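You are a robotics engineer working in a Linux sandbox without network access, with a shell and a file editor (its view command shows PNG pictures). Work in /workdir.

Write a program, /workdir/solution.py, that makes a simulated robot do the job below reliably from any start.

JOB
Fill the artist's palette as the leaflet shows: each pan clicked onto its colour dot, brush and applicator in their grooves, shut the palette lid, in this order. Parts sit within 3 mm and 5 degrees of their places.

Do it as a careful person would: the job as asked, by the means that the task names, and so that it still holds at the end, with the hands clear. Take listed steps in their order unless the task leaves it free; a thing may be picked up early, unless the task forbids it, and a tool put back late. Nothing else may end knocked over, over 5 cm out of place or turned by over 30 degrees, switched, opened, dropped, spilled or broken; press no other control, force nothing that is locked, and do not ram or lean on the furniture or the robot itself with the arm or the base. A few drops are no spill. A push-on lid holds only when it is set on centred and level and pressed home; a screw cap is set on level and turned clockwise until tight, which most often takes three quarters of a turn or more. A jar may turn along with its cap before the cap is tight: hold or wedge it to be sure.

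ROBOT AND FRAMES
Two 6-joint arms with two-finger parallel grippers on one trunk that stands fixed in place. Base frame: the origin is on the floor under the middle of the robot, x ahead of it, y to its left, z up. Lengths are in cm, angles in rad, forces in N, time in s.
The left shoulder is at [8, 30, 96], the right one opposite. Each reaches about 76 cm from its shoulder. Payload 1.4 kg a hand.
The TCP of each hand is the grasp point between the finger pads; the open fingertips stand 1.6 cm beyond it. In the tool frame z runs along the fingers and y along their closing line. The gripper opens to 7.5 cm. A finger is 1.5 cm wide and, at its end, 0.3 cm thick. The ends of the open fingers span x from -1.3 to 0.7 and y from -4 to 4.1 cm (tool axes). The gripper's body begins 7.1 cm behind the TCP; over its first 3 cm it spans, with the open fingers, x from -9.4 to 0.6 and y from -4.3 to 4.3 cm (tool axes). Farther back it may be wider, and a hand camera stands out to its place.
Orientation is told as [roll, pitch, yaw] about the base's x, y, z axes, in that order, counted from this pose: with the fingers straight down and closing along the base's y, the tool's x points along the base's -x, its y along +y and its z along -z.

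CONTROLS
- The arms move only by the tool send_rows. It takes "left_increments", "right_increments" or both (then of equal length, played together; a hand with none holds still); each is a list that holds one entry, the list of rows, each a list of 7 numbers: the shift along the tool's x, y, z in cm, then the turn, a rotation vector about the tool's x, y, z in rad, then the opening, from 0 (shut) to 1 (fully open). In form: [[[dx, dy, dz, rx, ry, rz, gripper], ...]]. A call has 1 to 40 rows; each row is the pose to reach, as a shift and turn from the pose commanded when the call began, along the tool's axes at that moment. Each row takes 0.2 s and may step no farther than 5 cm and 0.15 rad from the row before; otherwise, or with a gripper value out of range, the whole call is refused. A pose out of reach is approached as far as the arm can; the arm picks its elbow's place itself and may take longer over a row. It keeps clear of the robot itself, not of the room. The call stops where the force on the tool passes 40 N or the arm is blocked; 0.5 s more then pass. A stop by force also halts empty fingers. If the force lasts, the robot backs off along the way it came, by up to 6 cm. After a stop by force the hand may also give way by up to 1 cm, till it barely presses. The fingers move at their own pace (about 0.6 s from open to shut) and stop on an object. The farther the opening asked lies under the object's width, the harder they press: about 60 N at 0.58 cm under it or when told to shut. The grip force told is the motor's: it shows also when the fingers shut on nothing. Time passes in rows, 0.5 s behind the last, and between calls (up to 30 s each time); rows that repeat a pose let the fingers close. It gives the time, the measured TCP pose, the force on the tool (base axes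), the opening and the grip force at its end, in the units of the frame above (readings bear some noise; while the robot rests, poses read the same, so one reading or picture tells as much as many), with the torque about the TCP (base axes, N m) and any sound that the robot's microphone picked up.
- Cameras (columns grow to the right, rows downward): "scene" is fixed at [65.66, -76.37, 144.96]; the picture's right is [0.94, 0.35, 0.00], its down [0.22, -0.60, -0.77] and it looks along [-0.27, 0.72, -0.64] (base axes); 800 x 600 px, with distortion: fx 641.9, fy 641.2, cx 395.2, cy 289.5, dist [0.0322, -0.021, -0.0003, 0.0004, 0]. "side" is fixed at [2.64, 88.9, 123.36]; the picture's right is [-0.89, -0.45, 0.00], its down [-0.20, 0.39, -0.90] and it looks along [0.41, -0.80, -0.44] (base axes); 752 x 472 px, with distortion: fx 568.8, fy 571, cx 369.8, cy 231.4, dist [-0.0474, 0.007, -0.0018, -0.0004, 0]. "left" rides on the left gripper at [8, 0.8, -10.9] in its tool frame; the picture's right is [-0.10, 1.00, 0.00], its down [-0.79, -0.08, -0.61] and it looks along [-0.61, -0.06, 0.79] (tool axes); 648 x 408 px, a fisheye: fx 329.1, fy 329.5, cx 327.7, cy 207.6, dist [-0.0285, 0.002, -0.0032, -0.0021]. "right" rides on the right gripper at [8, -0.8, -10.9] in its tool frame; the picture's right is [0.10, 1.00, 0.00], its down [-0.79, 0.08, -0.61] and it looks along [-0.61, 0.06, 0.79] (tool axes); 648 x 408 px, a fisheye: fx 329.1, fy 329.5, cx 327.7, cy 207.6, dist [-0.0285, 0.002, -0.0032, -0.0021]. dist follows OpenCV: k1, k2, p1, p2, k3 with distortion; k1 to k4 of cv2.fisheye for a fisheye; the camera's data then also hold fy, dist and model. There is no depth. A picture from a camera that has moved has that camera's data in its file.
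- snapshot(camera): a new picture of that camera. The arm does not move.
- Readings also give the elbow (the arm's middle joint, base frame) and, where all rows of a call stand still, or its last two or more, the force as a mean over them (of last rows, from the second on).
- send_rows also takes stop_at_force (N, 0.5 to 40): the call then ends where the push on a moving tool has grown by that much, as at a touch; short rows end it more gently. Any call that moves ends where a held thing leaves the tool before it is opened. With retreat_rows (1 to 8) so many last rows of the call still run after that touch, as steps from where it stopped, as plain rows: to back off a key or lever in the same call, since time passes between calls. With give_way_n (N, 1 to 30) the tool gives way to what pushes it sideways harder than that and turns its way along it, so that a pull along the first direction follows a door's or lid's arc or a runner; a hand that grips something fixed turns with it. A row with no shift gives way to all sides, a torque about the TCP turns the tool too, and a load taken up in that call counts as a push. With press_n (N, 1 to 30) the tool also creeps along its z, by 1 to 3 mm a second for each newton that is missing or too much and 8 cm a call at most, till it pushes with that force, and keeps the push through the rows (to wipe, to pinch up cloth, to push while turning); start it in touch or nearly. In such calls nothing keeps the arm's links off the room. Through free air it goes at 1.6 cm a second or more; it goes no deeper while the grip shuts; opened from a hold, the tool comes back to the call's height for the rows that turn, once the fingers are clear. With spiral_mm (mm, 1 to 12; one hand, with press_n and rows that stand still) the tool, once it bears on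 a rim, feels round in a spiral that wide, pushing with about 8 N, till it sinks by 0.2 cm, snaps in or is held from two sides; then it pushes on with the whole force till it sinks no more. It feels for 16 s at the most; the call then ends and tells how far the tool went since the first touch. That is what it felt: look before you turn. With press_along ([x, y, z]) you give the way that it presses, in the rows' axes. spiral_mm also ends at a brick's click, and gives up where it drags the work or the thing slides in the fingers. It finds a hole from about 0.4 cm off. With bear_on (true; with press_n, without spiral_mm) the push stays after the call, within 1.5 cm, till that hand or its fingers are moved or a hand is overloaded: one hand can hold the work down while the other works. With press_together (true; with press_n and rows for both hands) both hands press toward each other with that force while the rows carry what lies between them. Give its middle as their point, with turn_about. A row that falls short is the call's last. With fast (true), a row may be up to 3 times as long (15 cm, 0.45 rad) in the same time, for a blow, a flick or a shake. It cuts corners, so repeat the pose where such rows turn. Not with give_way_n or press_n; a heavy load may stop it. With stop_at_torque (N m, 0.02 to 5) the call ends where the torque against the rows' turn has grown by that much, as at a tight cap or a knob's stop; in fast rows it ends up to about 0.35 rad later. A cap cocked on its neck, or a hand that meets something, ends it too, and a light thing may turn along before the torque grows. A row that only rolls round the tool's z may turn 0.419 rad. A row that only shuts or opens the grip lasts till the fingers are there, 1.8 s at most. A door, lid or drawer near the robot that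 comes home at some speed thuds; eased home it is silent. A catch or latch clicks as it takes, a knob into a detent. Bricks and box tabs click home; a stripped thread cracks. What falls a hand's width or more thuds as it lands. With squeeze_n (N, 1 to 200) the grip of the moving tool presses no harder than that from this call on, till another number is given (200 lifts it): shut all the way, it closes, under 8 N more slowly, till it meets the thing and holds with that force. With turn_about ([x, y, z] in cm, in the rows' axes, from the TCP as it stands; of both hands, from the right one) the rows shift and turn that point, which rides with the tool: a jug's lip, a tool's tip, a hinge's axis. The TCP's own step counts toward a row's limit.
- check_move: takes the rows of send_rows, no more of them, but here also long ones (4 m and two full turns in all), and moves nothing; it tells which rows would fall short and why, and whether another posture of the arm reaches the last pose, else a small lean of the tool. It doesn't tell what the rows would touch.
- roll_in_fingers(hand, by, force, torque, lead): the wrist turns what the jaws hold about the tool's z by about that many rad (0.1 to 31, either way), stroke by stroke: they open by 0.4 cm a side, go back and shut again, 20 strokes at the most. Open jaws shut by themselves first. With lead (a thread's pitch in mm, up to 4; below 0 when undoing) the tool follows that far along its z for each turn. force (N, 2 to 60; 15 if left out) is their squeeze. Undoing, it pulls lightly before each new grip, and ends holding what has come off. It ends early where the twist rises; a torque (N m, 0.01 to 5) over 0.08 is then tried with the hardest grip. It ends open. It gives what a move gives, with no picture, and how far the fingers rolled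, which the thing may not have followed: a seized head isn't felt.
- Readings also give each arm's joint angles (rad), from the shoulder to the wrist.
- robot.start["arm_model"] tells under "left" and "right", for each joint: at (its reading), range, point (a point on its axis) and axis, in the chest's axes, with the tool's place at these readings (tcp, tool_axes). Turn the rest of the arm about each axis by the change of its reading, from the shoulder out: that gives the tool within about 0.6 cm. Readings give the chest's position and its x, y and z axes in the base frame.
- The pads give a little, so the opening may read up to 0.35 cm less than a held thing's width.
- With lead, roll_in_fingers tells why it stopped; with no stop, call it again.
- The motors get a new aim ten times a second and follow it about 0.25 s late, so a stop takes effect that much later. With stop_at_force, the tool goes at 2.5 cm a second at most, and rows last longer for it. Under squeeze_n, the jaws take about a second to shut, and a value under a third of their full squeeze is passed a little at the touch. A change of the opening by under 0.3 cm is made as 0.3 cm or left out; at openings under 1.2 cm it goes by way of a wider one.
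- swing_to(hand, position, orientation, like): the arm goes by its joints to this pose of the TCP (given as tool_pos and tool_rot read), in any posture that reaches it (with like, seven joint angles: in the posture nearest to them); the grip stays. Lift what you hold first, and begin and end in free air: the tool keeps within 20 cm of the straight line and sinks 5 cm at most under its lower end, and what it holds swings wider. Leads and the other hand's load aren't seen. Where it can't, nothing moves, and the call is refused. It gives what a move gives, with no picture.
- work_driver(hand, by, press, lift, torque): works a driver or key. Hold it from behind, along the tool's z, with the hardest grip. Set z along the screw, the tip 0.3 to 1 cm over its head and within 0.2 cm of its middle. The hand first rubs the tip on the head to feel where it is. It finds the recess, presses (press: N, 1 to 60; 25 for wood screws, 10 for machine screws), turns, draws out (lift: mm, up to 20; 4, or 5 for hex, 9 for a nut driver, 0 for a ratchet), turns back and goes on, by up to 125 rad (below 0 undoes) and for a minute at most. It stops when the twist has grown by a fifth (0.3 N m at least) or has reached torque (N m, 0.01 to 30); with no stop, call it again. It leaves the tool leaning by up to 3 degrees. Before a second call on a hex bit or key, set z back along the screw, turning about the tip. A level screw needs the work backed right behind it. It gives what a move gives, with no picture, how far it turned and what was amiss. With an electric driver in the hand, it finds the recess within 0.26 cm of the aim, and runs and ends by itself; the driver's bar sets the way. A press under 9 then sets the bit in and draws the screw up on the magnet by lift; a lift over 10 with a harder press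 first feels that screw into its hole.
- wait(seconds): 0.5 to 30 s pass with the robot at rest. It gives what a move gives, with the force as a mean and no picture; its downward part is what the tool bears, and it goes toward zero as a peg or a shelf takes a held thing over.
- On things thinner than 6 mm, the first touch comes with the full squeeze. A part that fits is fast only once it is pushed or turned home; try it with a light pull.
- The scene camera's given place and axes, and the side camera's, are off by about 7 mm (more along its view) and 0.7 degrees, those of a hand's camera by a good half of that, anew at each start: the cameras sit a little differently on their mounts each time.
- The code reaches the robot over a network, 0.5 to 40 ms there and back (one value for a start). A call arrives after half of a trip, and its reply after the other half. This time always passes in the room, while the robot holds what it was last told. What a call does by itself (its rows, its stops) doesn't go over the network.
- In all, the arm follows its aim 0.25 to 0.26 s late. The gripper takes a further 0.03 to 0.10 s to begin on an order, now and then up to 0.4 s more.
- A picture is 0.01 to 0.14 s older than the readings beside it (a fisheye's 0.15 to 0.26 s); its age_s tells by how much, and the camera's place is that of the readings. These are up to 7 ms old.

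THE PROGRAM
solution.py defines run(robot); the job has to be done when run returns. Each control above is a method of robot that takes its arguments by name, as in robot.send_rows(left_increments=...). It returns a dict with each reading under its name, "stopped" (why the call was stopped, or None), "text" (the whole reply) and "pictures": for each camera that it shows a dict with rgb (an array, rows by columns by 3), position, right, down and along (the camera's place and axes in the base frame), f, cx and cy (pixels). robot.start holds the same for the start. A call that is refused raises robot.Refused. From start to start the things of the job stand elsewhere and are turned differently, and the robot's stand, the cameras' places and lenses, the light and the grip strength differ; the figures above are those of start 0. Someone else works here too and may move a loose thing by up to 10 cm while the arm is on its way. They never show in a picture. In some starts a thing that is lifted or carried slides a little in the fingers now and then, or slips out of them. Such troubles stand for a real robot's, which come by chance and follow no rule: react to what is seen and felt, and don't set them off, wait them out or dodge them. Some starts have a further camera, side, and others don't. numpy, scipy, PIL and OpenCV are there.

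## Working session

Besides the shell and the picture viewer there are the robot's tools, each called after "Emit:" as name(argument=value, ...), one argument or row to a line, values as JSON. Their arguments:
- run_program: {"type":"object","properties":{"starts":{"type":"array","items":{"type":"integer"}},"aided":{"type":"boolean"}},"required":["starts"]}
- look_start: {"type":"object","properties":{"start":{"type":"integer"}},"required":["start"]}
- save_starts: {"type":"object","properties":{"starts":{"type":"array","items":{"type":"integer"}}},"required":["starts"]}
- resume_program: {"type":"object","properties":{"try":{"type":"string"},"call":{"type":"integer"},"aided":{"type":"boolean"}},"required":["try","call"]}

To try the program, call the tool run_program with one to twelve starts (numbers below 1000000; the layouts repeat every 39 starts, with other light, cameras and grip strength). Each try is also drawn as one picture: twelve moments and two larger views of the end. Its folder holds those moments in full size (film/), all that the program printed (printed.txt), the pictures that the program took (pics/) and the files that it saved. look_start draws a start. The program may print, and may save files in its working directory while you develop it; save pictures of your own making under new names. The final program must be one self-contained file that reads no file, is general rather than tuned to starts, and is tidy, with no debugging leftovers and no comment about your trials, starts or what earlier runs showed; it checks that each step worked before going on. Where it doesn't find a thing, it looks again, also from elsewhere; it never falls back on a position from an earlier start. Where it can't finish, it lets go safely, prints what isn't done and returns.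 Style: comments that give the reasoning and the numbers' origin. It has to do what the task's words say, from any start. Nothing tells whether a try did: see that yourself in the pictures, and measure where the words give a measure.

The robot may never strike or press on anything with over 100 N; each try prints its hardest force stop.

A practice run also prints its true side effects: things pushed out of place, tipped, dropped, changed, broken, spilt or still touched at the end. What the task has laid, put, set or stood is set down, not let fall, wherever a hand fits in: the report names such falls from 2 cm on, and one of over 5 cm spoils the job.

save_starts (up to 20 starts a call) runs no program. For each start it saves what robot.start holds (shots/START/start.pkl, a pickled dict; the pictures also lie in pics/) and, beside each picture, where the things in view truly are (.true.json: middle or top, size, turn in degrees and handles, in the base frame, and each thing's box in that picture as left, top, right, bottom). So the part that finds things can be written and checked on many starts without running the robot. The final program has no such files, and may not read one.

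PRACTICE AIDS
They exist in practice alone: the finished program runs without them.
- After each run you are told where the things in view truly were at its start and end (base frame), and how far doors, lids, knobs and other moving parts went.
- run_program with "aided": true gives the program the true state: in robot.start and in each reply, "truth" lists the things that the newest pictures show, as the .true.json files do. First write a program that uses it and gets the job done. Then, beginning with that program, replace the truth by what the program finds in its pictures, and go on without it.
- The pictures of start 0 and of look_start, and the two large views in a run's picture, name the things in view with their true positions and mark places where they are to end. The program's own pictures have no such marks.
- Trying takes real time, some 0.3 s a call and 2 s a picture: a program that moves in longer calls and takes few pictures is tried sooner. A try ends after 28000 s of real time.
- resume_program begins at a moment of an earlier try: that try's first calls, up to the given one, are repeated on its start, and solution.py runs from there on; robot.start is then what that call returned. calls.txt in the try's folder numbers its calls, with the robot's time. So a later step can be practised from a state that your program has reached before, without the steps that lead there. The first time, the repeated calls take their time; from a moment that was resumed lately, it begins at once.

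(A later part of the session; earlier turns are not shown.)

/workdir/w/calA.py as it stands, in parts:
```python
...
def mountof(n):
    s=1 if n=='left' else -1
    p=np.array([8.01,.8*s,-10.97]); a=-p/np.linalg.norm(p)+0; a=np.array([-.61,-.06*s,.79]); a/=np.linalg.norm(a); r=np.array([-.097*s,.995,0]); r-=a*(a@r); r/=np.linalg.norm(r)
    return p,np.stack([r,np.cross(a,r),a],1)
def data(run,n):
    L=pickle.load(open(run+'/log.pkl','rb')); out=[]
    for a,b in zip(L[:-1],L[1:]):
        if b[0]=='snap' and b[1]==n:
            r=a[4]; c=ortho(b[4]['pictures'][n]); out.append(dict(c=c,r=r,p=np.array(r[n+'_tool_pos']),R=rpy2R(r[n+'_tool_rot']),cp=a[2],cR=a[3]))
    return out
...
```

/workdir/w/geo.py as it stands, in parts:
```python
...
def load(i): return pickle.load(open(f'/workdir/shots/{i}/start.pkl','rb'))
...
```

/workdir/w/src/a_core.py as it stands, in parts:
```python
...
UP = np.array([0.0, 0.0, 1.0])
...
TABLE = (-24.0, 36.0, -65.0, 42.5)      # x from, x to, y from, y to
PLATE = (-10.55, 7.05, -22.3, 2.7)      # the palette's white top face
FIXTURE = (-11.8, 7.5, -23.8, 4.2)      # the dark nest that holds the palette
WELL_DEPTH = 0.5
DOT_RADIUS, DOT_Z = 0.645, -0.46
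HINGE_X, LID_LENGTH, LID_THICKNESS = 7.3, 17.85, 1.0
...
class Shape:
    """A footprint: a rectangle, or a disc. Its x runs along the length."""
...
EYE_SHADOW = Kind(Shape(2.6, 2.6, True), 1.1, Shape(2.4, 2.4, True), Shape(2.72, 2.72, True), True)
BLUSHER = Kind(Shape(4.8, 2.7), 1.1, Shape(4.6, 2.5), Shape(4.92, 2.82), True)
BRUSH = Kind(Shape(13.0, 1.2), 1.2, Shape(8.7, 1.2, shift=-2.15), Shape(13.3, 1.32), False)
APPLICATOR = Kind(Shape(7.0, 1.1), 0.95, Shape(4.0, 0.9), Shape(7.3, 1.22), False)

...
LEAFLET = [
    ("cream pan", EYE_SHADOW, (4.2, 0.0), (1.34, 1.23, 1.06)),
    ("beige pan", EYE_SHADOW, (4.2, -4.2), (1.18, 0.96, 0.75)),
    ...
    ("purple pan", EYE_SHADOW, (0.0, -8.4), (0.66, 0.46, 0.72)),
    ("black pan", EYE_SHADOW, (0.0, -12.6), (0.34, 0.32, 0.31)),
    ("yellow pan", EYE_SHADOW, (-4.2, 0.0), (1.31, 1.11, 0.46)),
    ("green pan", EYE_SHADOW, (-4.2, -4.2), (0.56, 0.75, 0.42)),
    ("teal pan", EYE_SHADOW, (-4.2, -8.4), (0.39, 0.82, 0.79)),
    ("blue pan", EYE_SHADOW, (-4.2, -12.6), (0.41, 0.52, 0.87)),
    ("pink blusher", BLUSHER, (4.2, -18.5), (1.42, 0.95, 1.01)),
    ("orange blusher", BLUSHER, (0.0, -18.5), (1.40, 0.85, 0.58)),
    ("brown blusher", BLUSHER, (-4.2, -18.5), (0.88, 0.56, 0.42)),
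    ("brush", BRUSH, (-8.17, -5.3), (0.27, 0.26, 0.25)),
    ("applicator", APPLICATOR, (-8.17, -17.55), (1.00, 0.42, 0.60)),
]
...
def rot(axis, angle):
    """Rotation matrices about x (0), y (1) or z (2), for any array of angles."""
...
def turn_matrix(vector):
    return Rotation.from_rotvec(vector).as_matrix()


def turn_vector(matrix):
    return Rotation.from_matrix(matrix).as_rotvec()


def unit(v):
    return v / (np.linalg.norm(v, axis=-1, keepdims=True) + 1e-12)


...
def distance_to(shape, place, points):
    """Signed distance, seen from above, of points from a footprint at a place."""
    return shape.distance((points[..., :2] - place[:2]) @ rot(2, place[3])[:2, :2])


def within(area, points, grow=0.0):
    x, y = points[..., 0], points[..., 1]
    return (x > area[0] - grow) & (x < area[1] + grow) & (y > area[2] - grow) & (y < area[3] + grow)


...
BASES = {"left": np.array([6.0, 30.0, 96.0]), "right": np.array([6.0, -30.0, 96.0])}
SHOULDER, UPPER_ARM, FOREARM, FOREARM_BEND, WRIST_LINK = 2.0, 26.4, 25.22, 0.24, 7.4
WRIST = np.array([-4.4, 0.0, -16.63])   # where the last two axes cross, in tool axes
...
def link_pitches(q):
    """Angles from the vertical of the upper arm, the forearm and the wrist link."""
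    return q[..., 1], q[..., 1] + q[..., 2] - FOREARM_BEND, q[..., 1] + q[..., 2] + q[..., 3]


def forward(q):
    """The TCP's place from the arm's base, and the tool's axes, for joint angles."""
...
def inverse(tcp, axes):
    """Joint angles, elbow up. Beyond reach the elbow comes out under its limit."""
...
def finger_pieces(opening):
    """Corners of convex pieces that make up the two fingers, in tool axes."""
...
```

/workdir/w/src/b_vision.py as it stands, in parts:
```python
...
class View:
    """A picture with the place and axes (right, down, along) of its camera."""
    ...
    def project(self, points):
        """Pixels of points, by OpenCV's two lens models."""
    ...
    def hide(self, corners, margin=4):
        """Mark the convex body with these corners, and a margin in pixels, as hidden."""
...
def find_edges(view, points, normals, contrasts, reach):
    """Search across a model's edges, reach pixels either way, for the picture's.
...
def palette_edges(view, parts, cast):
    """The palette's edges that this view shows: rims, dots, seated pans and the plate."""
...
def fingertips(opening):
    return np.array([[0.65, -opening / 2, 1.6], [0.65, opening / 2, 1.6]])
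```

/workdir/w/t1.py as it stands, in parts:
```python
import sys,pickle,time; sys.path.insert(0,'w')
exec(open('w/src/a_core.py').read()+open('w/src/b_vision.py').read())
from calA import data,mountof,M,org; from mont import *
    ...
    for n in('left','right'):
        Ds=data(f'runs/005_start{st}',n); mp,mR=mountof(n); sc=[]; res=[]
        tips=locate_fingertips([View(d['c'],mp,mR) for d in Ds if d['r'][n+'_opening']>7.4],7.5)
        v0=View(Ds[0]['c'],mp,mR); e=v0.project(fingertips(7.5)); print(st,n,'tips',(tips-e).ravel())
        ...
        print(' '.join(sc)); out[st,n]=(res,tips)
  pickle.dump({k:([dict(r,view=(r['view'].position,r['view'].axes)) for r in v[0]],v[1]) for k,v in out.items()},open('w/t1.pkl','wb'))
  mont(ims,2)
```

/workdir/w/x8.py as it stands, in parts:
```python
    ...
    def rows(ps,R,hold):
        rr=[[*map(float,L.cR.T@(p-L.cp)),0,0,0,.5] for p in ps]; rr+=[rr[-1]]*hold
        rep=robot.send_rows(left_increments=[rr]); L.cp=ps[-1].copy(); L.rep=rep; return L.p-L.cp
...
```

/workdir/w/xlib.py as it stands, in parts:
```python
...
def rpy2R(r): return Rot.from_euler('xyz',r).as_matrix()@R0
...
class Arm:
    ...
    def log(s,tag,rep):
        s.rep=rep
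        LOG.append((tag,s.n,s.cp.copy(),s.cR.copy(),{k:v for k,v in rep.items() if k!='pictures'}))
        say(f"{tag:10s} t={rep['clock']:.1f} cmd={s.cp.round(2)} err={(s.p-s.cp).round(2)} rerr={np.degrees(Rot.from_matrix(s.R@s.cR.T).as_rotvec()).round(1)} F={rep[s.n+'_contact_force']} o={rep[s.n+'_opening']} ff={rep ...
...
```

View /workdir/w/m.png

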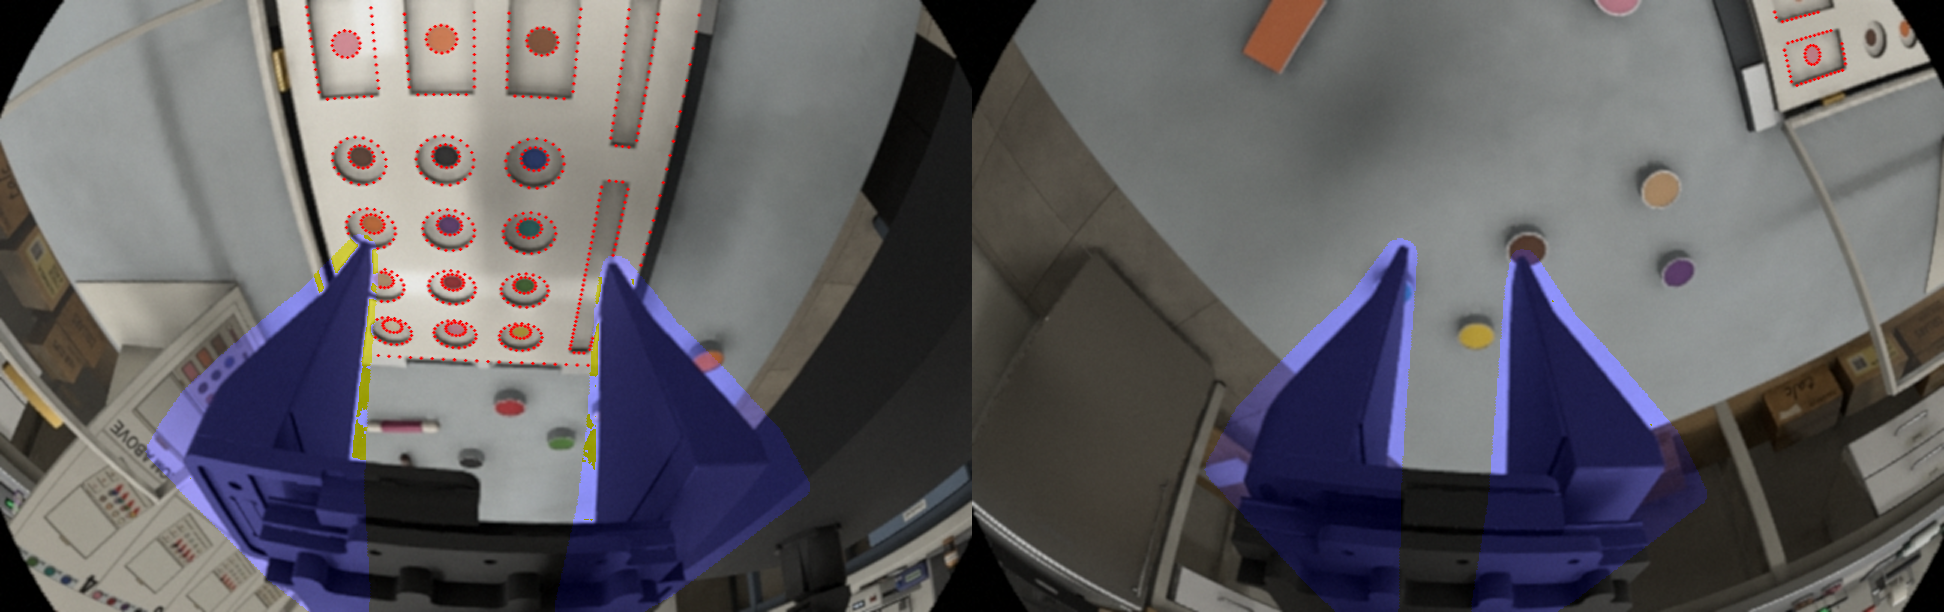

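```bash
cd /workdir; cat > w/t2.py <<'E'
from t1 import *
R=pickle.load(open('w/t1.pkl','rb')); rows=[]
for (st,n),(res,tips) in R.items():
    Ds=data(f'runs/005_start{st}',n); mp,mR=mountof(n)
    for r in res:
        if r['share']<.76 or r['k']>21: continue
        d=Ds[r['k']]; t=View(d['c'],mp,mR); e=t.project(fingertips(7.5))
        for pc in finger_pieces(d['r'][n+'_opening']): t.hide(pc,8)
        v=View(d['c'],*r['view'],cv2.warpAffine(t.hidden,np.c_[np.eye(2),(tips-e).mean(0)],t.hidden.shape[::-1])); v.hidden[300:]=1
        P,N,C=palette_edges(v,parts,np.ones(3)); a,E,f=find_edges(v,P,N,C,3); u=v.project(P)
        m=np.sum(a*(E-u),1); k=np.sum(a*(v.project(P+.01*N)-u),1)/.01; kz=np.sum(a*(v.project(P+.01*UP)-u),1)/.01
        fac=np.sum(unit(v.position-P)*N,1)
        rows.append(np.c_[P,N,m,k,kz,fac][f])
A=np.concatenate(rows); P,N,m,k,kz,fac=A[:,:3],A[:,3:6],*A[:,6:].T
def rep(name,s,rnd):
    if rnd:
        J=np.c_[k*N[:,0],k*N[:,1],k,kz][s]; x=least_squares(lambda x:J@x-m[s],np.zeros(4),loss='cauchy',f_scale=.3); print(name,s.sum(),'dx dy dr dz mm',10*x.x,'sd px %.2f'%(1.48*np.median(abs(x.fun))))
    else:
        o=[]
        for d in((1,0),(-1,0),(0,1),(0,-1)):
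            t=s&(N[:,:2]@d>.9); o.append('%s %.2f/%.2f'%(d,10*np.median((m/k)[t&(fac>0)]) if (t&(fac>0)).any() else np.nan,10*np.median((m/k)[t&(fac<0)]) if (t&(fac<0)).any() else np.nan))
        print(name,o)
rim=np.zeros(len(P),bool); dot=rim.copy()
for p in parts:
    s=(abs(distance_to(p.kind.well,p.home,P))<.01)&(P[:,2]==0); d=(np.linalg.norm(P[:,:2]-p.home[:2],axis=1)<.7)&(P[:,2]<0); dot|=d
    if p.kind is EYE_SHADOW: rim|=s
    else: rep(p.name,s,False)
    if p.name in('cream pan','blue pan','black pan','yellow pan','brown blusher','pink blusher'): rep(' dot '+p.name,d,True)
rep('rims',rim,True); rep('rims near',rim&(fac>0),True); rep('rims far',rim&(fac<0),True); rep('dots',dot,True); rep('plate',~within(PLATE,P,-.05),False)
E
cd w; sed -i 's#^import sys,pickle,time; sys.path.insert(0,.w.)#import sys,pickle,time,os; os.chdir("/workdir"); sys.path.insert(0,"/workdir/w")#' t1.py; python t2.py
```

```text
 dot cream pan 1134 dx dy dr dz mm [-0.03  0.   -0.16  0.14] sd px 0.26
 dot black pan 1571 dx dy dr dz mm [ 0.03 -0.01 -0.32  0.03] sd px 0.17
 dot yellow pan 1197 dx dy dr dz mm [ 0.03 -0.04 -0.24  0.03] sd px 0.19
 dot blue pan 1484 dx dy dr dz mm [ 0.06 -0.03 -0.26  0.01] sd px 0.18
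pink blusher ['(1, 0) 0.40/0.00', '(-1, 0) -0.02/0.19', '(0, 1) 0.01/0.07', '(0, -1) -0.04/0.02']
 dot pink blusher 1347 dx dy dr dz mm [-0.03  0.01 -0.22  0.13] sd px 0.16
orange blusher ['(1, 0) 0.20/0.02', '(-1, 0) 0.01/0.09', '(0, 1) 0.05/0.02', '(0, -1) -0.03/-0.04']
brown blusher ['(1, 0) 0.06/0.06', '(-1, 0) -0.04/0.04', '(0, 1) 0.05/-0.01', '(0, -1) 0.01/-0.09']
 dot brown blusher 1499 dx dy dr dz mm [ 0.07  0.02 -0.24  0.01] sd px 0.16
brush ['(1, 0) 0.05/0.03', '(-1, 0) 0.39/0.49', '(0, 1) -0.02/-0.09', '(0, -1) 0.02/-0.02']
applicator ['(1, 0) 0.05/0.05', '(-1, 0) 0.30/0.38', '(0, 1) 0.51/0.37', '(0, -1) -0.53/-0.68']
rims 21988 dx dy dr dz mm [ 0.03 -0.02 -0.06 -0.01] sd px 0.16
rims near 9573 dx dy dr dz mm [ 0.01 -0.    0.04  0.31] sd px 0.21
rims far 12415 dx dy dr dz mm [ 0.04 -0.03 -0.01 -0.11] sd px 0.12
dots 20855 dx dy dr dz mm [ 0.03 -0.01 -0.25  0.05] sd px 0.19
plate ['(1, 0) nan/nan', '(-1, 0) nan/0.01', '(0, 1) nan/0.33', '(0, -1) nan/0.13']
```

```bash
cd /workdir; python - <<'E'
p='w/src/a_core.py'; s=open(p).read()
s=s.replace("DOT_RADIUS, DOT_Z = 0.645, -0.46","DOT_RADIUS, DOT_Z = 0.62, -0.455").replace("Shape(13.3, 1.32)","Shape(13.3, 1.36)").replace("Shape(7.3, 1.22)","Shape(7.3, 1.26)").replace("(-8.17, -5.3)","(-8.19, -5.3)").replace("(-8.17, -17.55)","(-8.19, -17.5)").replace("PLATE = (-10.55, 7.05, -22.3, 2.7)  ","PLATE = (-10.55, 7.05, -22.3, 2.73) ")
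open(p,'w').write(s)
E
cat > w/t3.py <<'E'
from t1 import *
R=pickle.load(open('w/t1.pkl','rb'))
def moments(q):
    a,b,c=link_pitches(q); tcp,ax=forward(q); h=q[...,0]
    com=ax@(np.array([-4,0,-11])-WRIST); out=np.stack([np.cos(h),np.sin(h),0*h],-1)
    t3=.0981*(1.15*WRIST_LINK*np.sin(c)+.75*np.sum(com*out,-1)); t2=t3+.0981*2.11*FOREARM*np.sin(b); t1=t2+.0981*3.25*UPPER_ARM*np.sin(a)
    axis=(rot(2,h)@rot(1,c))[...,0]; t4=.0981*.75*np.sum(np.cross(com,-UP)*axis,-1)
    return np.stack([0*h,t1,t2,t3,t4,0*h],-1)
for (st,n),(res,tips) in R.items():
    mp,mR=mountof(n); Ds=data(f'runs/005_start{st}',n); o=org(st)
    qa=np.array([inverse(d['p']-BASES[n],d['R']) for d in Ds]); sg=np.sign(np.diff(qa,axis=0,prepend=qa[:1]))
    G=[r for r in res if r['share']>.76 and r['k']>0]; K=[r['k'] for r in G]; q=qa[K]; sg=sg[K]; tau=moments(q)
    Pm=np.array([r['view'][0] for r in G]); Rm=np.array([r['view'][1] for r in G])
    Wh=np.array([np.linalg.inv(np.linalg.cholesky(r['C']+np.diag([.03]*3+[.001]*3)**2)) for r in G])
    def err(x):
        p,Rr=forward(q+x[:6]+tau*x[6:12]+sg*x[21:27]); p=p+BASES[n]-o+x[12:15]
        pc=p+Rr@(mp+x[15:18]); Rc=Rr@turn_matrix(x[18:21])@mR
        e=np.c_[Pm-pc,turn_vector(Rm@Rc.transpose(0,2,1))]
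        return e,e[:,:3]+np.cross(e[:,3:],p-pc)
    def tp(x): return (View(Ds[0]['c'],mp+x[15:18],turn_matrix(x[18:21])@mR).project(fingertips(7.5))-tips).ravel()
    pri=np.r_[[.05]*6,[.01]*6,[1]*3,[.4]*3,[.007]*3,[.01]*6]
    for w in(0,1):
        f=least_squares(lambda x:np.r_[np.einsum('nij,nj->ni',Wh,err(x)[0]).ravel(),x/pri,tp(x)*w],np.zeros(27),loss='soft_l1',f_scale=2)
        e,t=err(f.x); x=f.x
        print(st,n,len(G),'tip mm',10*np.median(np.abs(t),0)*1.48,'rot',np.degrees(np.median(np.abs(e[:,3:]),0)*1.48),'k',np.degrees(x[7:11]),'bl',np.degrees(x[21:27]),'\n     base',x[12:15],'m',x[15:18],np.degrees(x[18:21]),'tips',tp(x),'cost',f.cost.round())
E
cd w; python t1.py >/dev/null; python t3.py
```

```text
0 left 24 tip mm [0.45 0.83 1.7 ] rot [0.29 0.32 0.16] k [ 0.17 -0.22  1.57  0.92] bl [-0.15 -0.01  0.01 -0.   -0.07 -0.05] 
     base [ 1.33 -0.24 -1.06] m [-0.22 -0.35  0.28] [ 0.04 -0.05  0.06] tips [-0.29 -4.06 -0.8  -4.41] cost 341.0
0 left 24 tip mm [0.37 0.82 1.7 ] rot [0.3  0.29 0.16] k [ 0.17 -0.21  1.7   1.28] bl [-0.14 -0.01  0.01  0.01 -0.07 -0.05] 
     base [ 1.33 -0.25 -0.8 ] m [-0.17 -0.37  0.47] [ 0.04 -0.07 -0.04] tips [-0.82 -1.34  0.21 -1.51] cost 346.0
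0 right 23 tip mm [0.49 0.87 0.87] rot [0.14 0.12 0.1 ] k [0.08 0.13 0.9  0.9 ] bl [-0.12  0.    0.05  0.03 -0.01  0.03] 
     base [0.64 0.37 0.03] m [-0.04 -0.51 -0.3 ] [-0.19  0.36  0.06] tips [ 0.84 -2.66  1.35 -0.96] cost 179.0
0 right 23 tip mm [0.54 0.8  0.85] rot [0.14 0.12 0.1 ] k [0.07 0.13 0.94 0.99] bl [-0.12  0.01  0.06  0.03 -0.01  0.03] 
     base [0.64 0.35 0.13] m [-0.02 -0.44 -0.23] [-0.19  0.35  0.39] tips [-0.12 -1.13  1.04 -0.25] cost 181.0
9 left 23 tip mm [0.53 0.24 0.9 ] rot [0.12 0.22 0.15] k [ 0.12 -0.07  1.06 -0.08] bl [-0.1   0.04 -0.01 -0.   -0.    0.01] 
     base [ 0.87 -0.41 -0.36] m [-0.43  0.7   0.09] [-0.34  0.5  -0.09] tips [-0.57 -2.45 -0.21 -3.15] cost 190.0
9 left 23 tip mm [0.48 0.28 0.87] rot [0.13 0.2  0.14] k [ 0.11 -0.06  1.18  0.06] bl [-0.1   0.04 -0.01  0.   -0.    0.  ] 
     base [ 0.85 -0.41 -0.24] m [-0.4   0.68  0.2 ] [-0.34  0.49 -0.19] tips [-0.91 -0.98  0.38 -1.46] cost 193.0
9 right 25 tip mm [0.33 0.4  0.44] rot [0.11 0.08 0.06] k [ 0.07 -0.01  0.57  1.33] bl [-0.12 -0.04 -0.01  0.   -0.05  0.  ] 
     base [-1.1  -0.   -0.07] m [ 0.36  0.05 -0.54] [-0.12 -0.23 -0.03] tips [ 0.3  -3.76 -0.05 -4.26] cost 90.0
9 right 25 tip mm [0.35 0.39 0.42] rot [0.09 0.09 0.06] k [0.07 0.   0.73 1.84] bl [-0.12 -0.04 -0.01  0.   -0.05  0.  ] 
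     base [-1.09 -0.01  0.15] m [ 0.4   0.04 -0.36] [-0.12 -0.26 -0.08] tips [-0.36 -1.32  0.59 -1.64] cost 95.0
22 left 23 tip mm [0.41 0.56 0.75] rot [0.22 0.17 0.1 ] k [ 0.12 -0.02  0.46  0.72] bl [-0.09 -0.05 -0.01 -0.06 -0.04 -0.04] 
     base [ 0.33 -0.26 -0.38] m [-0.55 -0.09  0.71] [-0.24 -0.04  0.01] tips [ 0.65 -4.58 -0.96 -4.7 ] cost 213.0
22 left 23 tip mm [0.44 0.61 0.82] rot [0.23 0.19 0.1 ] k [0.11 0.   0.61 1.2 ] bl [-0.09 -0.05 -0.01 -0.06 -0.04 -0.03] 
     base [ 0.33 -0.25 -0.15] m [-0.51 -0.09  0.9 ] [-0.25 -0.06  0.05] tips [-0.04 -1.61  0.04 -1.9 ] cost 220.0
22 right 24 tip mm [0.5  0.63 0.55] rot [0.12 0.14 0.08] k [ 0.12 -0.07  0.9   0.44] bl [-0.09 -0.04  0.01  0.02  0.    0.01] 
     base [ 1.04  0.43 -0.47] m [-0.19  0.07  0.69] [-0.   -0.65 -0.03] tips [-0.23 -2.09  0.17 -2.68] cost 156.0
22 right 24 tip mm [0.49 0.67 0.54] rot [0.12 0.13 0.08] k [ 0.12 -0.06  0.96  0.66] bl [-0.09 -0.04  0.01  0.02  0.    0.01] 
     base [ 1.04  0.42 -0.33] m [-0.16  0.05  0.79] [ 0.   -0.67 -0.13] tips [-0.57 -0.61  0.61 -0.9 ] cost 158.0
```

```bash
cd /workdir; cat > w/t4.py <<'E'
from t1 import *
src=open('w/t3.py').read(); exec(src[src.index('R=pickle'):src.index('for (st,n)')])
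def fwd(q,dl,tw):
    a,b,c=link_pitches(q)
    out=SHOULDER+dl[0]+(UPPER_ARM+dl[1])*np.sin(a)+(FOREARM+dl[2])*np.sin(b)+(WRIST_LINK+dl[3])*np.sin(c)
    up=(UPPER_ARM+dl[1])*np.cos(a)+(FOREARM+dl[2])*np.cos(b)+(WRIST_LINK+dl[3])*np.cos(c)
    axes=rot(2,q[...,0])@rot(1,c)@rot(0,q[...,4])@rot(2,q[...,5]); w=np.stack([out*np.cos(q[...,0]),out*np.sin(q[...,0]),up],-1)
    B=turn_matrix([tw[0],tw[1],0]); return (w-axes@(WRIST+[dl[4],0,0]))@B.T,B@axes
for (st,n),(res,tips) in R.items():
    mp,mR=mountof(n); Ds=data(f'runs/005_start{st}',n); o=org(st)
    qa=np.array([inverse(d['p']-BASES[n],d['R']) for d in Ds]); sg=np.sign(np.diff(qa,axis=0,prepend=qa[:1]))
    G=[r for r in res if r['share']>.76 and r['k']>0]; K=[r['k'] for r in G]; q=qa[K]; sg=sg[K]; tau=moments(q)
    Pm=np.array([r['view'][0] for r in G]); Rm=np.array([r['view'][1] for r in G])
    Wh=np.array([np.linalg.inv(np.linalg.cholesky(r['C']+np.diag([.03]*3+[.001]*3)**2)) for r in G])
    F={'sag':tau,'play':sg,'gsign':np.tanh(tau/.03),'scale':q-q.mean(0),'sin':np.sin(q),'cos':np.cos(q),'sin2':np.sin(2*q),'cos2':np.cos(2*q)}
    for use in (['sag','play'],['sag','play','gsign'],['sag','play','scale'],['sag','play','sin','cos'],['sag','play','sin2','cos2'],['sag','play','len'],['sag','play','gsign','scale'],['sag','play','gsign','sin','cos']):
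        fs=[F[u] for u in use if u in F]
        def err(x):
            p,Rr=fwd(q+x[:6]+sum(f*x[22+6*i:28+6*i] for i,f in enumerate(fs)),x[15:20],x[20:22]); p=p+BASES[n]-o+x[6:9]
            pc=p+Rr@(mp+x[9:12]); Rc=Rr@turn_matrix(x[12:15])@mR
            e=np.c_[Pm-pc,turn_vector(Rm@Rc.transpose(0,2,1))]
            return e,e[:,:3]+np.cross(e[:,3:],p-pc)
        L='len' in use; pri=np.r_[[.05]*6,[1]*3,[.4]*3,[.007]*3,[.3 if L else 1e-4]*5,[.01 if L else 1e-6]*2,[.01]*6*len(fs)]
        f=least_squares(lambda x:np.r_[np.einsum('nij,nj->ni',Wh,err(x*pri)[0]).ravel(),x],np.zeros(len(pri)),loss='soft_l1',f_scale=2)
        x=f.x*pri; e,t=err(x)
        print(st,n[0],'+'.join(use[2:]).ljust(14),int(f.cost),'tip',10*np.median(np.abs(t),0)*1.48,'base',x[6:9],(x[15:20] if L else np.degrees(x[34:46])) if st==0 else '')
E
cd w; python t4.py
```

```text
0 l                340 tip [0.45 0.83 1.7 ] base [ 1.33 -0.24 -1.06] []
0 l gsign          335 tip [0.4  0.84 1.68] base [ 1.33 -0.24 -0.97] [ 0.   -0.09  0.04 -0.05  0.15  0.  ]
0 l scale          334 tip [0.39 0.8  1.81] base [ 1.4  -0.28 -1.21] [ 0.09  0.12 -0.28 -0.56 -0.34 -0.04]
0 l sin+cos        306 tip [0.37 0.78 1.47] base [ 1.37 -0.29 -1.2 ] [ 0.44 -0.35 -0.85 -0.91 -0.41 -0.03 -0.83 -0.12 -0.06  0.27  0.35  0.37]
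0 l sin2+cos2      302 tip [0.34 0.8  1.43] base [ 1.38 -0.28 -1.22] [ 0.27 -0.3   0.   -0.2  -0.29  0.02 -0.18  0.25  0.23  0.56  0.45  0.18]
0 l len            58 tip [0.25 0.33 0.33] base [ 1.21 -0.25 -0.6 ] [-0.04 -0.06 -0.09 -0.07  0.08]
0 l gsign+scale    331 tip [0.38 0.78 1.75] base [ 1.4  -0.28 -1.17] [ 0.   -0.09  0.04 -0.05  0.18 -0.    0.09  0.14 -0.24 -0.61  0.25 -0.04]
0 l gsign+sin+cos  304 tip [0.33 0.84 1.47] base [ 1.37 -0.28 -1.2 ] [ 0.   -0.09 -0.02 -0.02  0.13  0.    0.43 -0.33 -0.8  -0.86  0.02 -0.03]
0 r                179 tip [0.49 0.87 0.87] base [0.64 0.37 0.03] []
0 r gsign          169 tip [0.47 0.67 0.95] base [0.65 0.36 0.03] [ 0.   -0.03 -0.01  0.09  0.16  0.  ]
0 r scale          168 tip [0.41 0.74 0.86] base [ 0.64  0.42 -0.33] [-0.01  0.16 -0.25 -1.08 -0.45  0.04]
0 r sin+cos        162 tip [0.41 0.67 0.86] base [ 0.66  0.41 -0.42] [ 0.46 -0.31 -0.   -0.41 -0.51  0.03  0.6  -0.35  0.28  0.97 -1.22 -0.13]
0 r sin2+cos2      158 tip [0.53 0.78 0.83] base [ 0.63  0.37 -0.52] [ 0.26 -0.61  0.22  0.19 -0.32 -0.01  0.11  0.29 -0.12  0.51 -0.6  -0.03]
0 r len            59 tip [0.3  0.31 0.22] base [ 0.7   0.35 -0.16] [ 0.02 -0.07 -0.09 -0.07  0.02]
0 r gsign+scale    161 tip [0.32 0.64 0.92] base [ 0.63  0.39 -0.26] [-0.   -0.02 -0.04  0.06  0.17 -0.   -0.03  0.21 -0.22 -0.92  0.07  0.03]
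0 r gsign+sin+cos  157 tip [0.38 0.73 0.81] base [ 0.66  0.39 -0.34] [ 0.   -0.02 -0.02  0.07  0.16 -0.    0.42 -0.36 -0.15 -0.71  0.02  0.02]
9 l                189 tip [0.53 0.24 0.9 ] base [ 0.87 -0.41 -0.36] 
9 l gsign          188 tip [0.37 0.27 0.86] base [ 0.87 -0.4  -0.39] 
9 l scale          183 tip [0.58 0.27 0.79] base [ 0.84 -0.42 -0.41] 
9 l sin+cos        166 tip [0.57 0.3  0.86] base [ 0.85 -0.4  -0.58] 
9 l sin2+cos2      161 tip [0.51 0.3  0.77] base [ 0.85 -0.38 -0.7 ] 
9 l len            64 tip [0.61 0.36 0.26] base [ 0.72 -0.39 -0.47] 
9 l gsign+scale    182 tip [0.49 0.26 0.86] base [ 0.84 -0.42 -0.41] 
9 l gsign+sin+cos  165 tip [0.53 0.28 0.85] base [ 0.85 -0.4  -0.58] 
9 r                89 tip [0.33 0.4  0.44] base [-1.1  -0.   -0.07] 
9 r gsign          89 tip [0.38 0.43 0.43] base [-1.1   0.01 -0.06] 
9 r scale          77 tip [0.45 0.32 0.48] base [-1.05  0.07 -0.45] 
9 r sin+cos        73 tip [0.47 0.33 0.47] base [-1.07  0.08 -0.4 ] 
9 r sin2+cos2      67 tip [0.36 0.32 0.57] base [-1.04  0.09 -0.44] 
9 r len            48 tip [0.28 0.27 0.18] base [-1.13  0.04  0.13] 
9 r gsign+scale    77 tip [0.4  0.33 0.5 ] base [-1.05  0.07 -0.45] 
9 r gsign+sin+cos  72 tip [0.4  0.31 0.47] base [-1.06  0.09 -0.4 ] 
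22 l                213 tip [0.41 0.56 0.75] base [ 0.33 -0.26 -0.38] 
22 l gsign          210 tip [0.39 0.57 0.76] base [ 0.32 -0.28 -0.41] 
22 l scale          209 tip [0.46 0.52 0.66] base [ 0.3  -0.25 -0.25] 
22 l sin+cos        201 tip [0.39 0.45 0.64] base [ 0.31 -0.24 -0.27] 
22 l sin2+cos2      201 tip [0.35 0.37 0.7 ] base [ 0.3  -0.26 -0.32] 
22 l len            71 tip [0.25 0.29 0.2 ] base [ 0.22 -0.21 -0.24] 
22 l gsign+scale    208 tip [0.39 0.51 0.66] base [ 0.3  -0.26 -0.28] 
22 l gsign+sin+cos  199 tip [0.37 0.39 0.71] base [ 0.31 -0.26 -0.31] 
22 r                156 tip [0.5  0.63 0.55] base [ 1.04  0.43 -0.47] 
22 r gsign          154 tip [0.5  0.67 0.55] base [ 1.06  0.42 -0.53] 
22 r scale          150 tip [0.55 0.62 0.69] base [ 1.13  0.47 -0.67] 
22 r sin+cos        146 tip [0.44 0.5  0.71] base [ 1.14  0.45 -0.69] 
22 r sin2+cos2      140 tip [0.43 0.54 0.59] base [ 1.16  0.43 -0.74] 
22 r len            87 tip [0.39 0.29 0.36] base [ 1.2   0.37 -0.09] 
22 r gsign+scale    149 tip [0.54 0.62 0.71] base [ 1.14  0.46 -0.68] 
22 r gsign+sin+cos  145 tip [0.42 0.58 0.73] base [ 1.14  0.45 -0.7 ] 
```

```bash
cd /workdir; python - <<'E'
s=open('w/t4.py').read()
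a=s.index("    for use in ("); b=s.index("\n",a)
s=s[:a]+"    for use in (['sag','play','tilt'],['sag','play','gsign','tilt'],['sag','play','tilt','scale']):"+s[b:]
s=s.replace("[.01 if L else 1e-6]*2","[.02]*2")
a=s.index("        print(st,n[0]")
s=s[:a]+"""        tp=(View(Ds[0]['c'],mp+x[9:12],turn_matrix(x[12:15])@mR).project(fingertips(7.5))-tips).ravel()
        print(st,n[0],int(f.cost),'tip',10*np.median(np.abs(t),0)*1.48,'rot',np.degrees(np.median(np.abs(e[:,3:]),0)*1.48),'base',x[6:9],np.degrees(x[20:22]),'k',np.degrees(x[23:27]),'play',np.degrees(x[28:34]),'tips',tp,np.degrees(x[34:]),np.degrees(x[:6]) if len(use)==3 else '')
"""
open('w/t5.py','w').write(s)
E
cd w; python t5.py
```

```text
0 l 62 tip [0.39 0.37 0.29] rot [0.04 0.11 0.04] base [ 1.16 -0.18 -0.56] [ 0.22 -1.35] k [0.06 0.   0.75 1.68] play [-0.13 -0.04 -0.02 -0.03 -0.03 -0.05] tips [-0.55 -2.93 -0.56 -3.36] [] [ 0.13  0.16  0.02  3.25 -0.16 -0.58]
0 l 60 tip [0.31 0.29 0.29] rot [0.05 0.12 0.04] base [ 1.16 -0.18 -0.55] [ 0.23 -1.33] k [0.06 0.   0.72 0.85] play [-0.13 -0.04 -0.02 -0.03 -0.03 -0.05] tips [-0.6  -2.76 -0.51 -3.19] [-0.    0.01  0.    0.01  0.08  0.  ] 
0 l 57 tip [0.3  0.36 0.3 ] rot [0.04 0.11 0.05] base [ 1.18 -0.22 -0.55] [ 0.22 -1.35] k [ 0.05 -0.08  0.76  0.47] play [-0.13 -0.03 -0.01 -0.03 -0.03 -0.03] tips [-0.61 -3.03 -0.5  -3.46] [ 0.02 -0.11 -0.25 -0.15 -0.56 -0.03] 
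0 r 61 tip [0.37 0.28 0.25] rot [0.07 0.05 0.05] base [ 0.67  0.28 -0.15] [ 0.04 -1.13] k [ 0.06 -0.05  0.68  1.33] play [-0.12 -0.02  0.   -0.02 -0.02 -0.03] tips [ 0.55 -2.67  0.92 -1.05] [] [ 0.71  0.19  0.48  1.47  2.16 -1.47]
0 r 57 tip [0.4  0.29 0.23] rot [0.06 0.07 0.06] base [ 0.67  0.28 -0.14] [ 0.03 -1.11] k [ 0.06 -0.04  0.56  0.51] play [-0.12 -0.02  0.   -0.02 -0.03 -0.03] tips [ 0.54 -2.43  1.11 -0.78] [0.   0.01 0.02 0.05 0.1  0.  ] 
0 r 56 tip [0.31 0.33 0.2 ] rot [0.06 0.06 0.05] base [ 0.7   0.33 -0.28] [ 0.06 -1.12] k [ 0.04 -0.03  0.31  0.28] play [-0.12 -0.02  0.01 -0.01 -0.02 -0.04] tips [ 0.38 -2.74  0.98 -1.12] [ 0.05  0.03 -0.27 -0.55 -0.5   0.03] 
9 l 64 tip [0.55 0.35 0.23] rot [0.06 0.12 0.07] base [ 0.72 -0.39 -0.29] [ 0.31 -0.91] k [0.01 0.08 0.97 0.78] play [-0.1  -0.    0.   -0.04 -0.05 -0.02] tips [-1.   -1.66 -0.16 -2.45] [] [ 0.03  0.41 -0.42  2.08 -0.64  1.73]
9 l 62 tip [0.52 0.44 0.23] rot [0.05 0.12 0.08] base [ 0.72 -0.38 -0.28] [ 0.32 -0.93] k [0.01 0.08 0.64 0.41] play [-0.09 -0.    0.01 -0.03 -0.05 -0.02] tips [-1.11 -1.41 -0.18 -2.21] [-0.    0.02 -0.02  0.06  0.04  0.  ] 
9 l 62 tip [0.59 0.36 0.25] rot [0.07 0.1  0.08] base [ 0.73 -0.4  -0.33] [ 0.29 -0.92] k [-0.02  0.13  0.72  0.27] play [-0.1   0.    0.01 -0.03 -0.05 -0.01] tips [-1.05 -1.64 -0.05 -2.42] [ 0.02  0.3  -0.06 -0.29 -0.3  -0.01] 
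9 r 52 tip [0.26 0.26 0.22] rot [0.05 0.1  0.07] base [-1.18 -0.02 -0.11] [-0.13 -0.46] k [ 0.04 -0.04  0.42  1.38] play [-0.12 -0.01 -0.01 -0.01 -0.04 -0.01] tips [ 0.23 -4.14 -0.16 -4.65] [] [-0.07 -0.17  0.12 -2.49 -0.34 -0.77]
9 r 51 tip [0.31 0.26 0.23] rot [0.07 0.09 0.07] base [-1.18 -0.01 -0.11] [-0.14 -0.46] k [ 0.04 -0.04  0.43  0.74] play [-0.12 -0.01 -0.01 -0.01 -0.03 -0.01] tips [ 0.16 -3.97 -0.12 -4.47] [ 0.   -0.01  0.01  0.    0.06  0.  ] 
9 r 46 tip [0.34 0.28 0.21] rot [0.06 0.06 0.07] base [-1.15  0.03 -0.27] [-0.12 -0.44] k [ 0.08 -0.13  0.01  0.37] play [-0.12 -0.01 -0.01  0.01 -0.03 -0.01] tips [-0.1  -4.24 -0.4  -4.75] [ 0.01 -0.44 -0.35 -0.59 -0.55 -0.  ] 
22 l 71 tip [0.21 0.34 0.19] rot [0.09 0.06 0.05] base [ 0.19 -0.21 -0.1 ] [-0.05 -1.4 ] k [0.04 0.04 0.35 1.82] play [-0.09 -0.    0.02  0.   -0.   -0.01] tips [-0.   -3.86 -0.86 -4.11] [] [-0.13  0.62  0.45  0.1  -0.8   0.07]
22 l 65 tip [0.2  0.25 0.19] rot [0.07 0.06 0.07] base [ 0.19 -0.21 -0.08] [-0.06 -1.44] k [0.04 0.04 0.39 0.19] play [-0.09 -0.01  0.03  0.    0.   -0.01] tips [-0.2  -3.4  -0.79 -3.69] [-0.    0.03  0.02 -0.01  0.14  0.  ] 
22 l 68 tip [0.24 0.33 0.22] rot [0.09 0.05 0.07] base [ 0.16 -0.19 -0.01] [-0.06 -1.42] k [0.02 0.06 0.49 0.4 ] play [-0.08 -0.    0.03  0.01  0.01 -0.01] tips [-0.25 -3.73 -0.69 -4.03] [-0.06  0.11  0.06  0.1  -0.73  0.01] 
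22 r 93 tip [0.47 0.32 0.39] rot [0.06 0.12 0.1 ] base [ 1.04  0.26 -0.32] [ 0.09 -1.  ] k [0.05 0.04 0.55 1.02] play [-0.1  -0.03 -0.01 -0.02 -0.03 -0.02] tips [-0.1  -2.99  0.21 -3.54] [] [-0.27 -0.09  0.58  2.08  0.53 -0.51]
22 r 91 tip [0.47 0.25 0.38] rot [0.06 0.1  0.09] base [ 1.05  0.25 -0.36] [ 0.1  -1.01] k [0.05 0.05 0.37 0.98] play [-0.1  -0.03 -0.01 -0.03 -0.04 -0.03] tips [ 0.14 -3.26  0.39 -3.77] [ 0.   -0.    0.02  0.06  0.01  0.  ] 
22 r 90 tip [0.45 0.36 0.35] rot [0.06 0.14 0.1 ] base [ 1.07  0.28 -0.38] [ 0.06 -0.98] k [0.04 0.03 0.21 0.58] play [-0.09 -0.03 -0.   -0.02 -0.03 -0.02] tips [-0.25 -2.96  0.14 -3.51] [-0.07 -0.09 -0.23 -0.39 -0.25 -0.01] 
```

```bash
cd /workdir; cat > w/t6.py <<'E'
from t1 import *
from xlib import rpy2R
X=[];Y=[]
for run,n in (('009_start9','left'),('007_start9','right'),('010_start9','left')):
    try: L=pickle.load(open(f'runs/{run}/log.pkl','rb'))
    except: continue
    for e in L:
        if e[0]=='snap' or e[1]!=n or (run[:3]=='007' and e[4]['clock']>38): continue
        r=e[4]; q=inverse(np.array(r[n+'_tool_pos'])-BASES[n],rpy2R(r[n+'_tool_rot'])); qc=inverse(e[2]-BASES[n],e[3])
        p,A=forward(q); J=np.array([np.r_[(forward(q+1e-5*d)[0]-p)/100,turn_vector(forward(q+1e-5*d)[1]@A.T)]/1e-5 for d in np.eye(6)])
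        X.append(q-qc); Y.append(J@np.r_[r[n+'_contact_force'],r[n+'_torque']])
X=np.array(X);Y=np.array(Y)
for j in range(6): print(j,np.polyfit(X[:,j],Y[:,j],1),np.corrcoef(X[:,j],Y[:,j])[0,1].round(2),Y[:,j].std().round(2))
print(np.c_[np.degrees(X[:12]),Y[:12]])
E
cd w; python t6.py
```

```text
0 [78.06 -0.05] 0.77 0.66
1 [67.54  0.28] 0.98 3.49
2 [67.97  0.03] 0.84 1.38
3 [12.78 -0.04] 0.85 1.08
4 [15.93  0.18] 0.53 0.3
5 [7.9  0.02] 0.43 0.08
[[ -0.06  -0.42   0.03  -0.29  -0.59   0.     0.35   0.01  -0.32  -0.3   -0.19   0.06]
 [  0.12  -0.64  -0.2    0.36  -0.62  -0.28   0.29  -0.41  -1.16  -0.79  -0.08  -0.08]
 [ -0.03  -0.73  -0.08   0.38  -0.71  -0.26  -0.12   0.15   0.85   0.68   0.02   0.07]
 [  0.14  -0.96  -0.45   0.93  -0.61  -0.21   0.16  -1.28  -1.3   -0.48   0.04  -0.09]
 [  0.04  -2.17  -0.69   2.38  -0.62  -0.3   -0.01  -2.01  -0.86   0.35   0.08   0.  ]
 [  0.06  -3.37  -0.89   3.78  -0.62  -0.29   0.08  -3.63  -1.12   1.02   0.15   0.05]
 [  0.08  -4.49  -1.09   5.11  -0.4   -0.15  -0.18  -4.82  -1.56   1.23   0.4    0.03]
 [  0.16  -5.76  -1.16   6.49  -0.11   0.04   0.59  -5.73  -1.3    1.94   0.09   0.16]
 [  0.26  -6.64  -1.86   8.57   0.31   0.17   0.07  -7.75  -2.75   1.71   0.45   0.02]
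 [  0.4   -7.59  -2.45  10.55   0.69   0.37   0.82  -9.38  -2.78   2.59   0.24   0.21]
 [  0.52  -8.28  -2.82  12.37   0.99   0.48   0.01 -10.31  -3.2    2.71   0.71   0.06]
 [  0.03  -0.09   0.13   0.17  -0.08  -0.11   0.16   1.05   0.68  -0.03  -0.12   0.07]]
```

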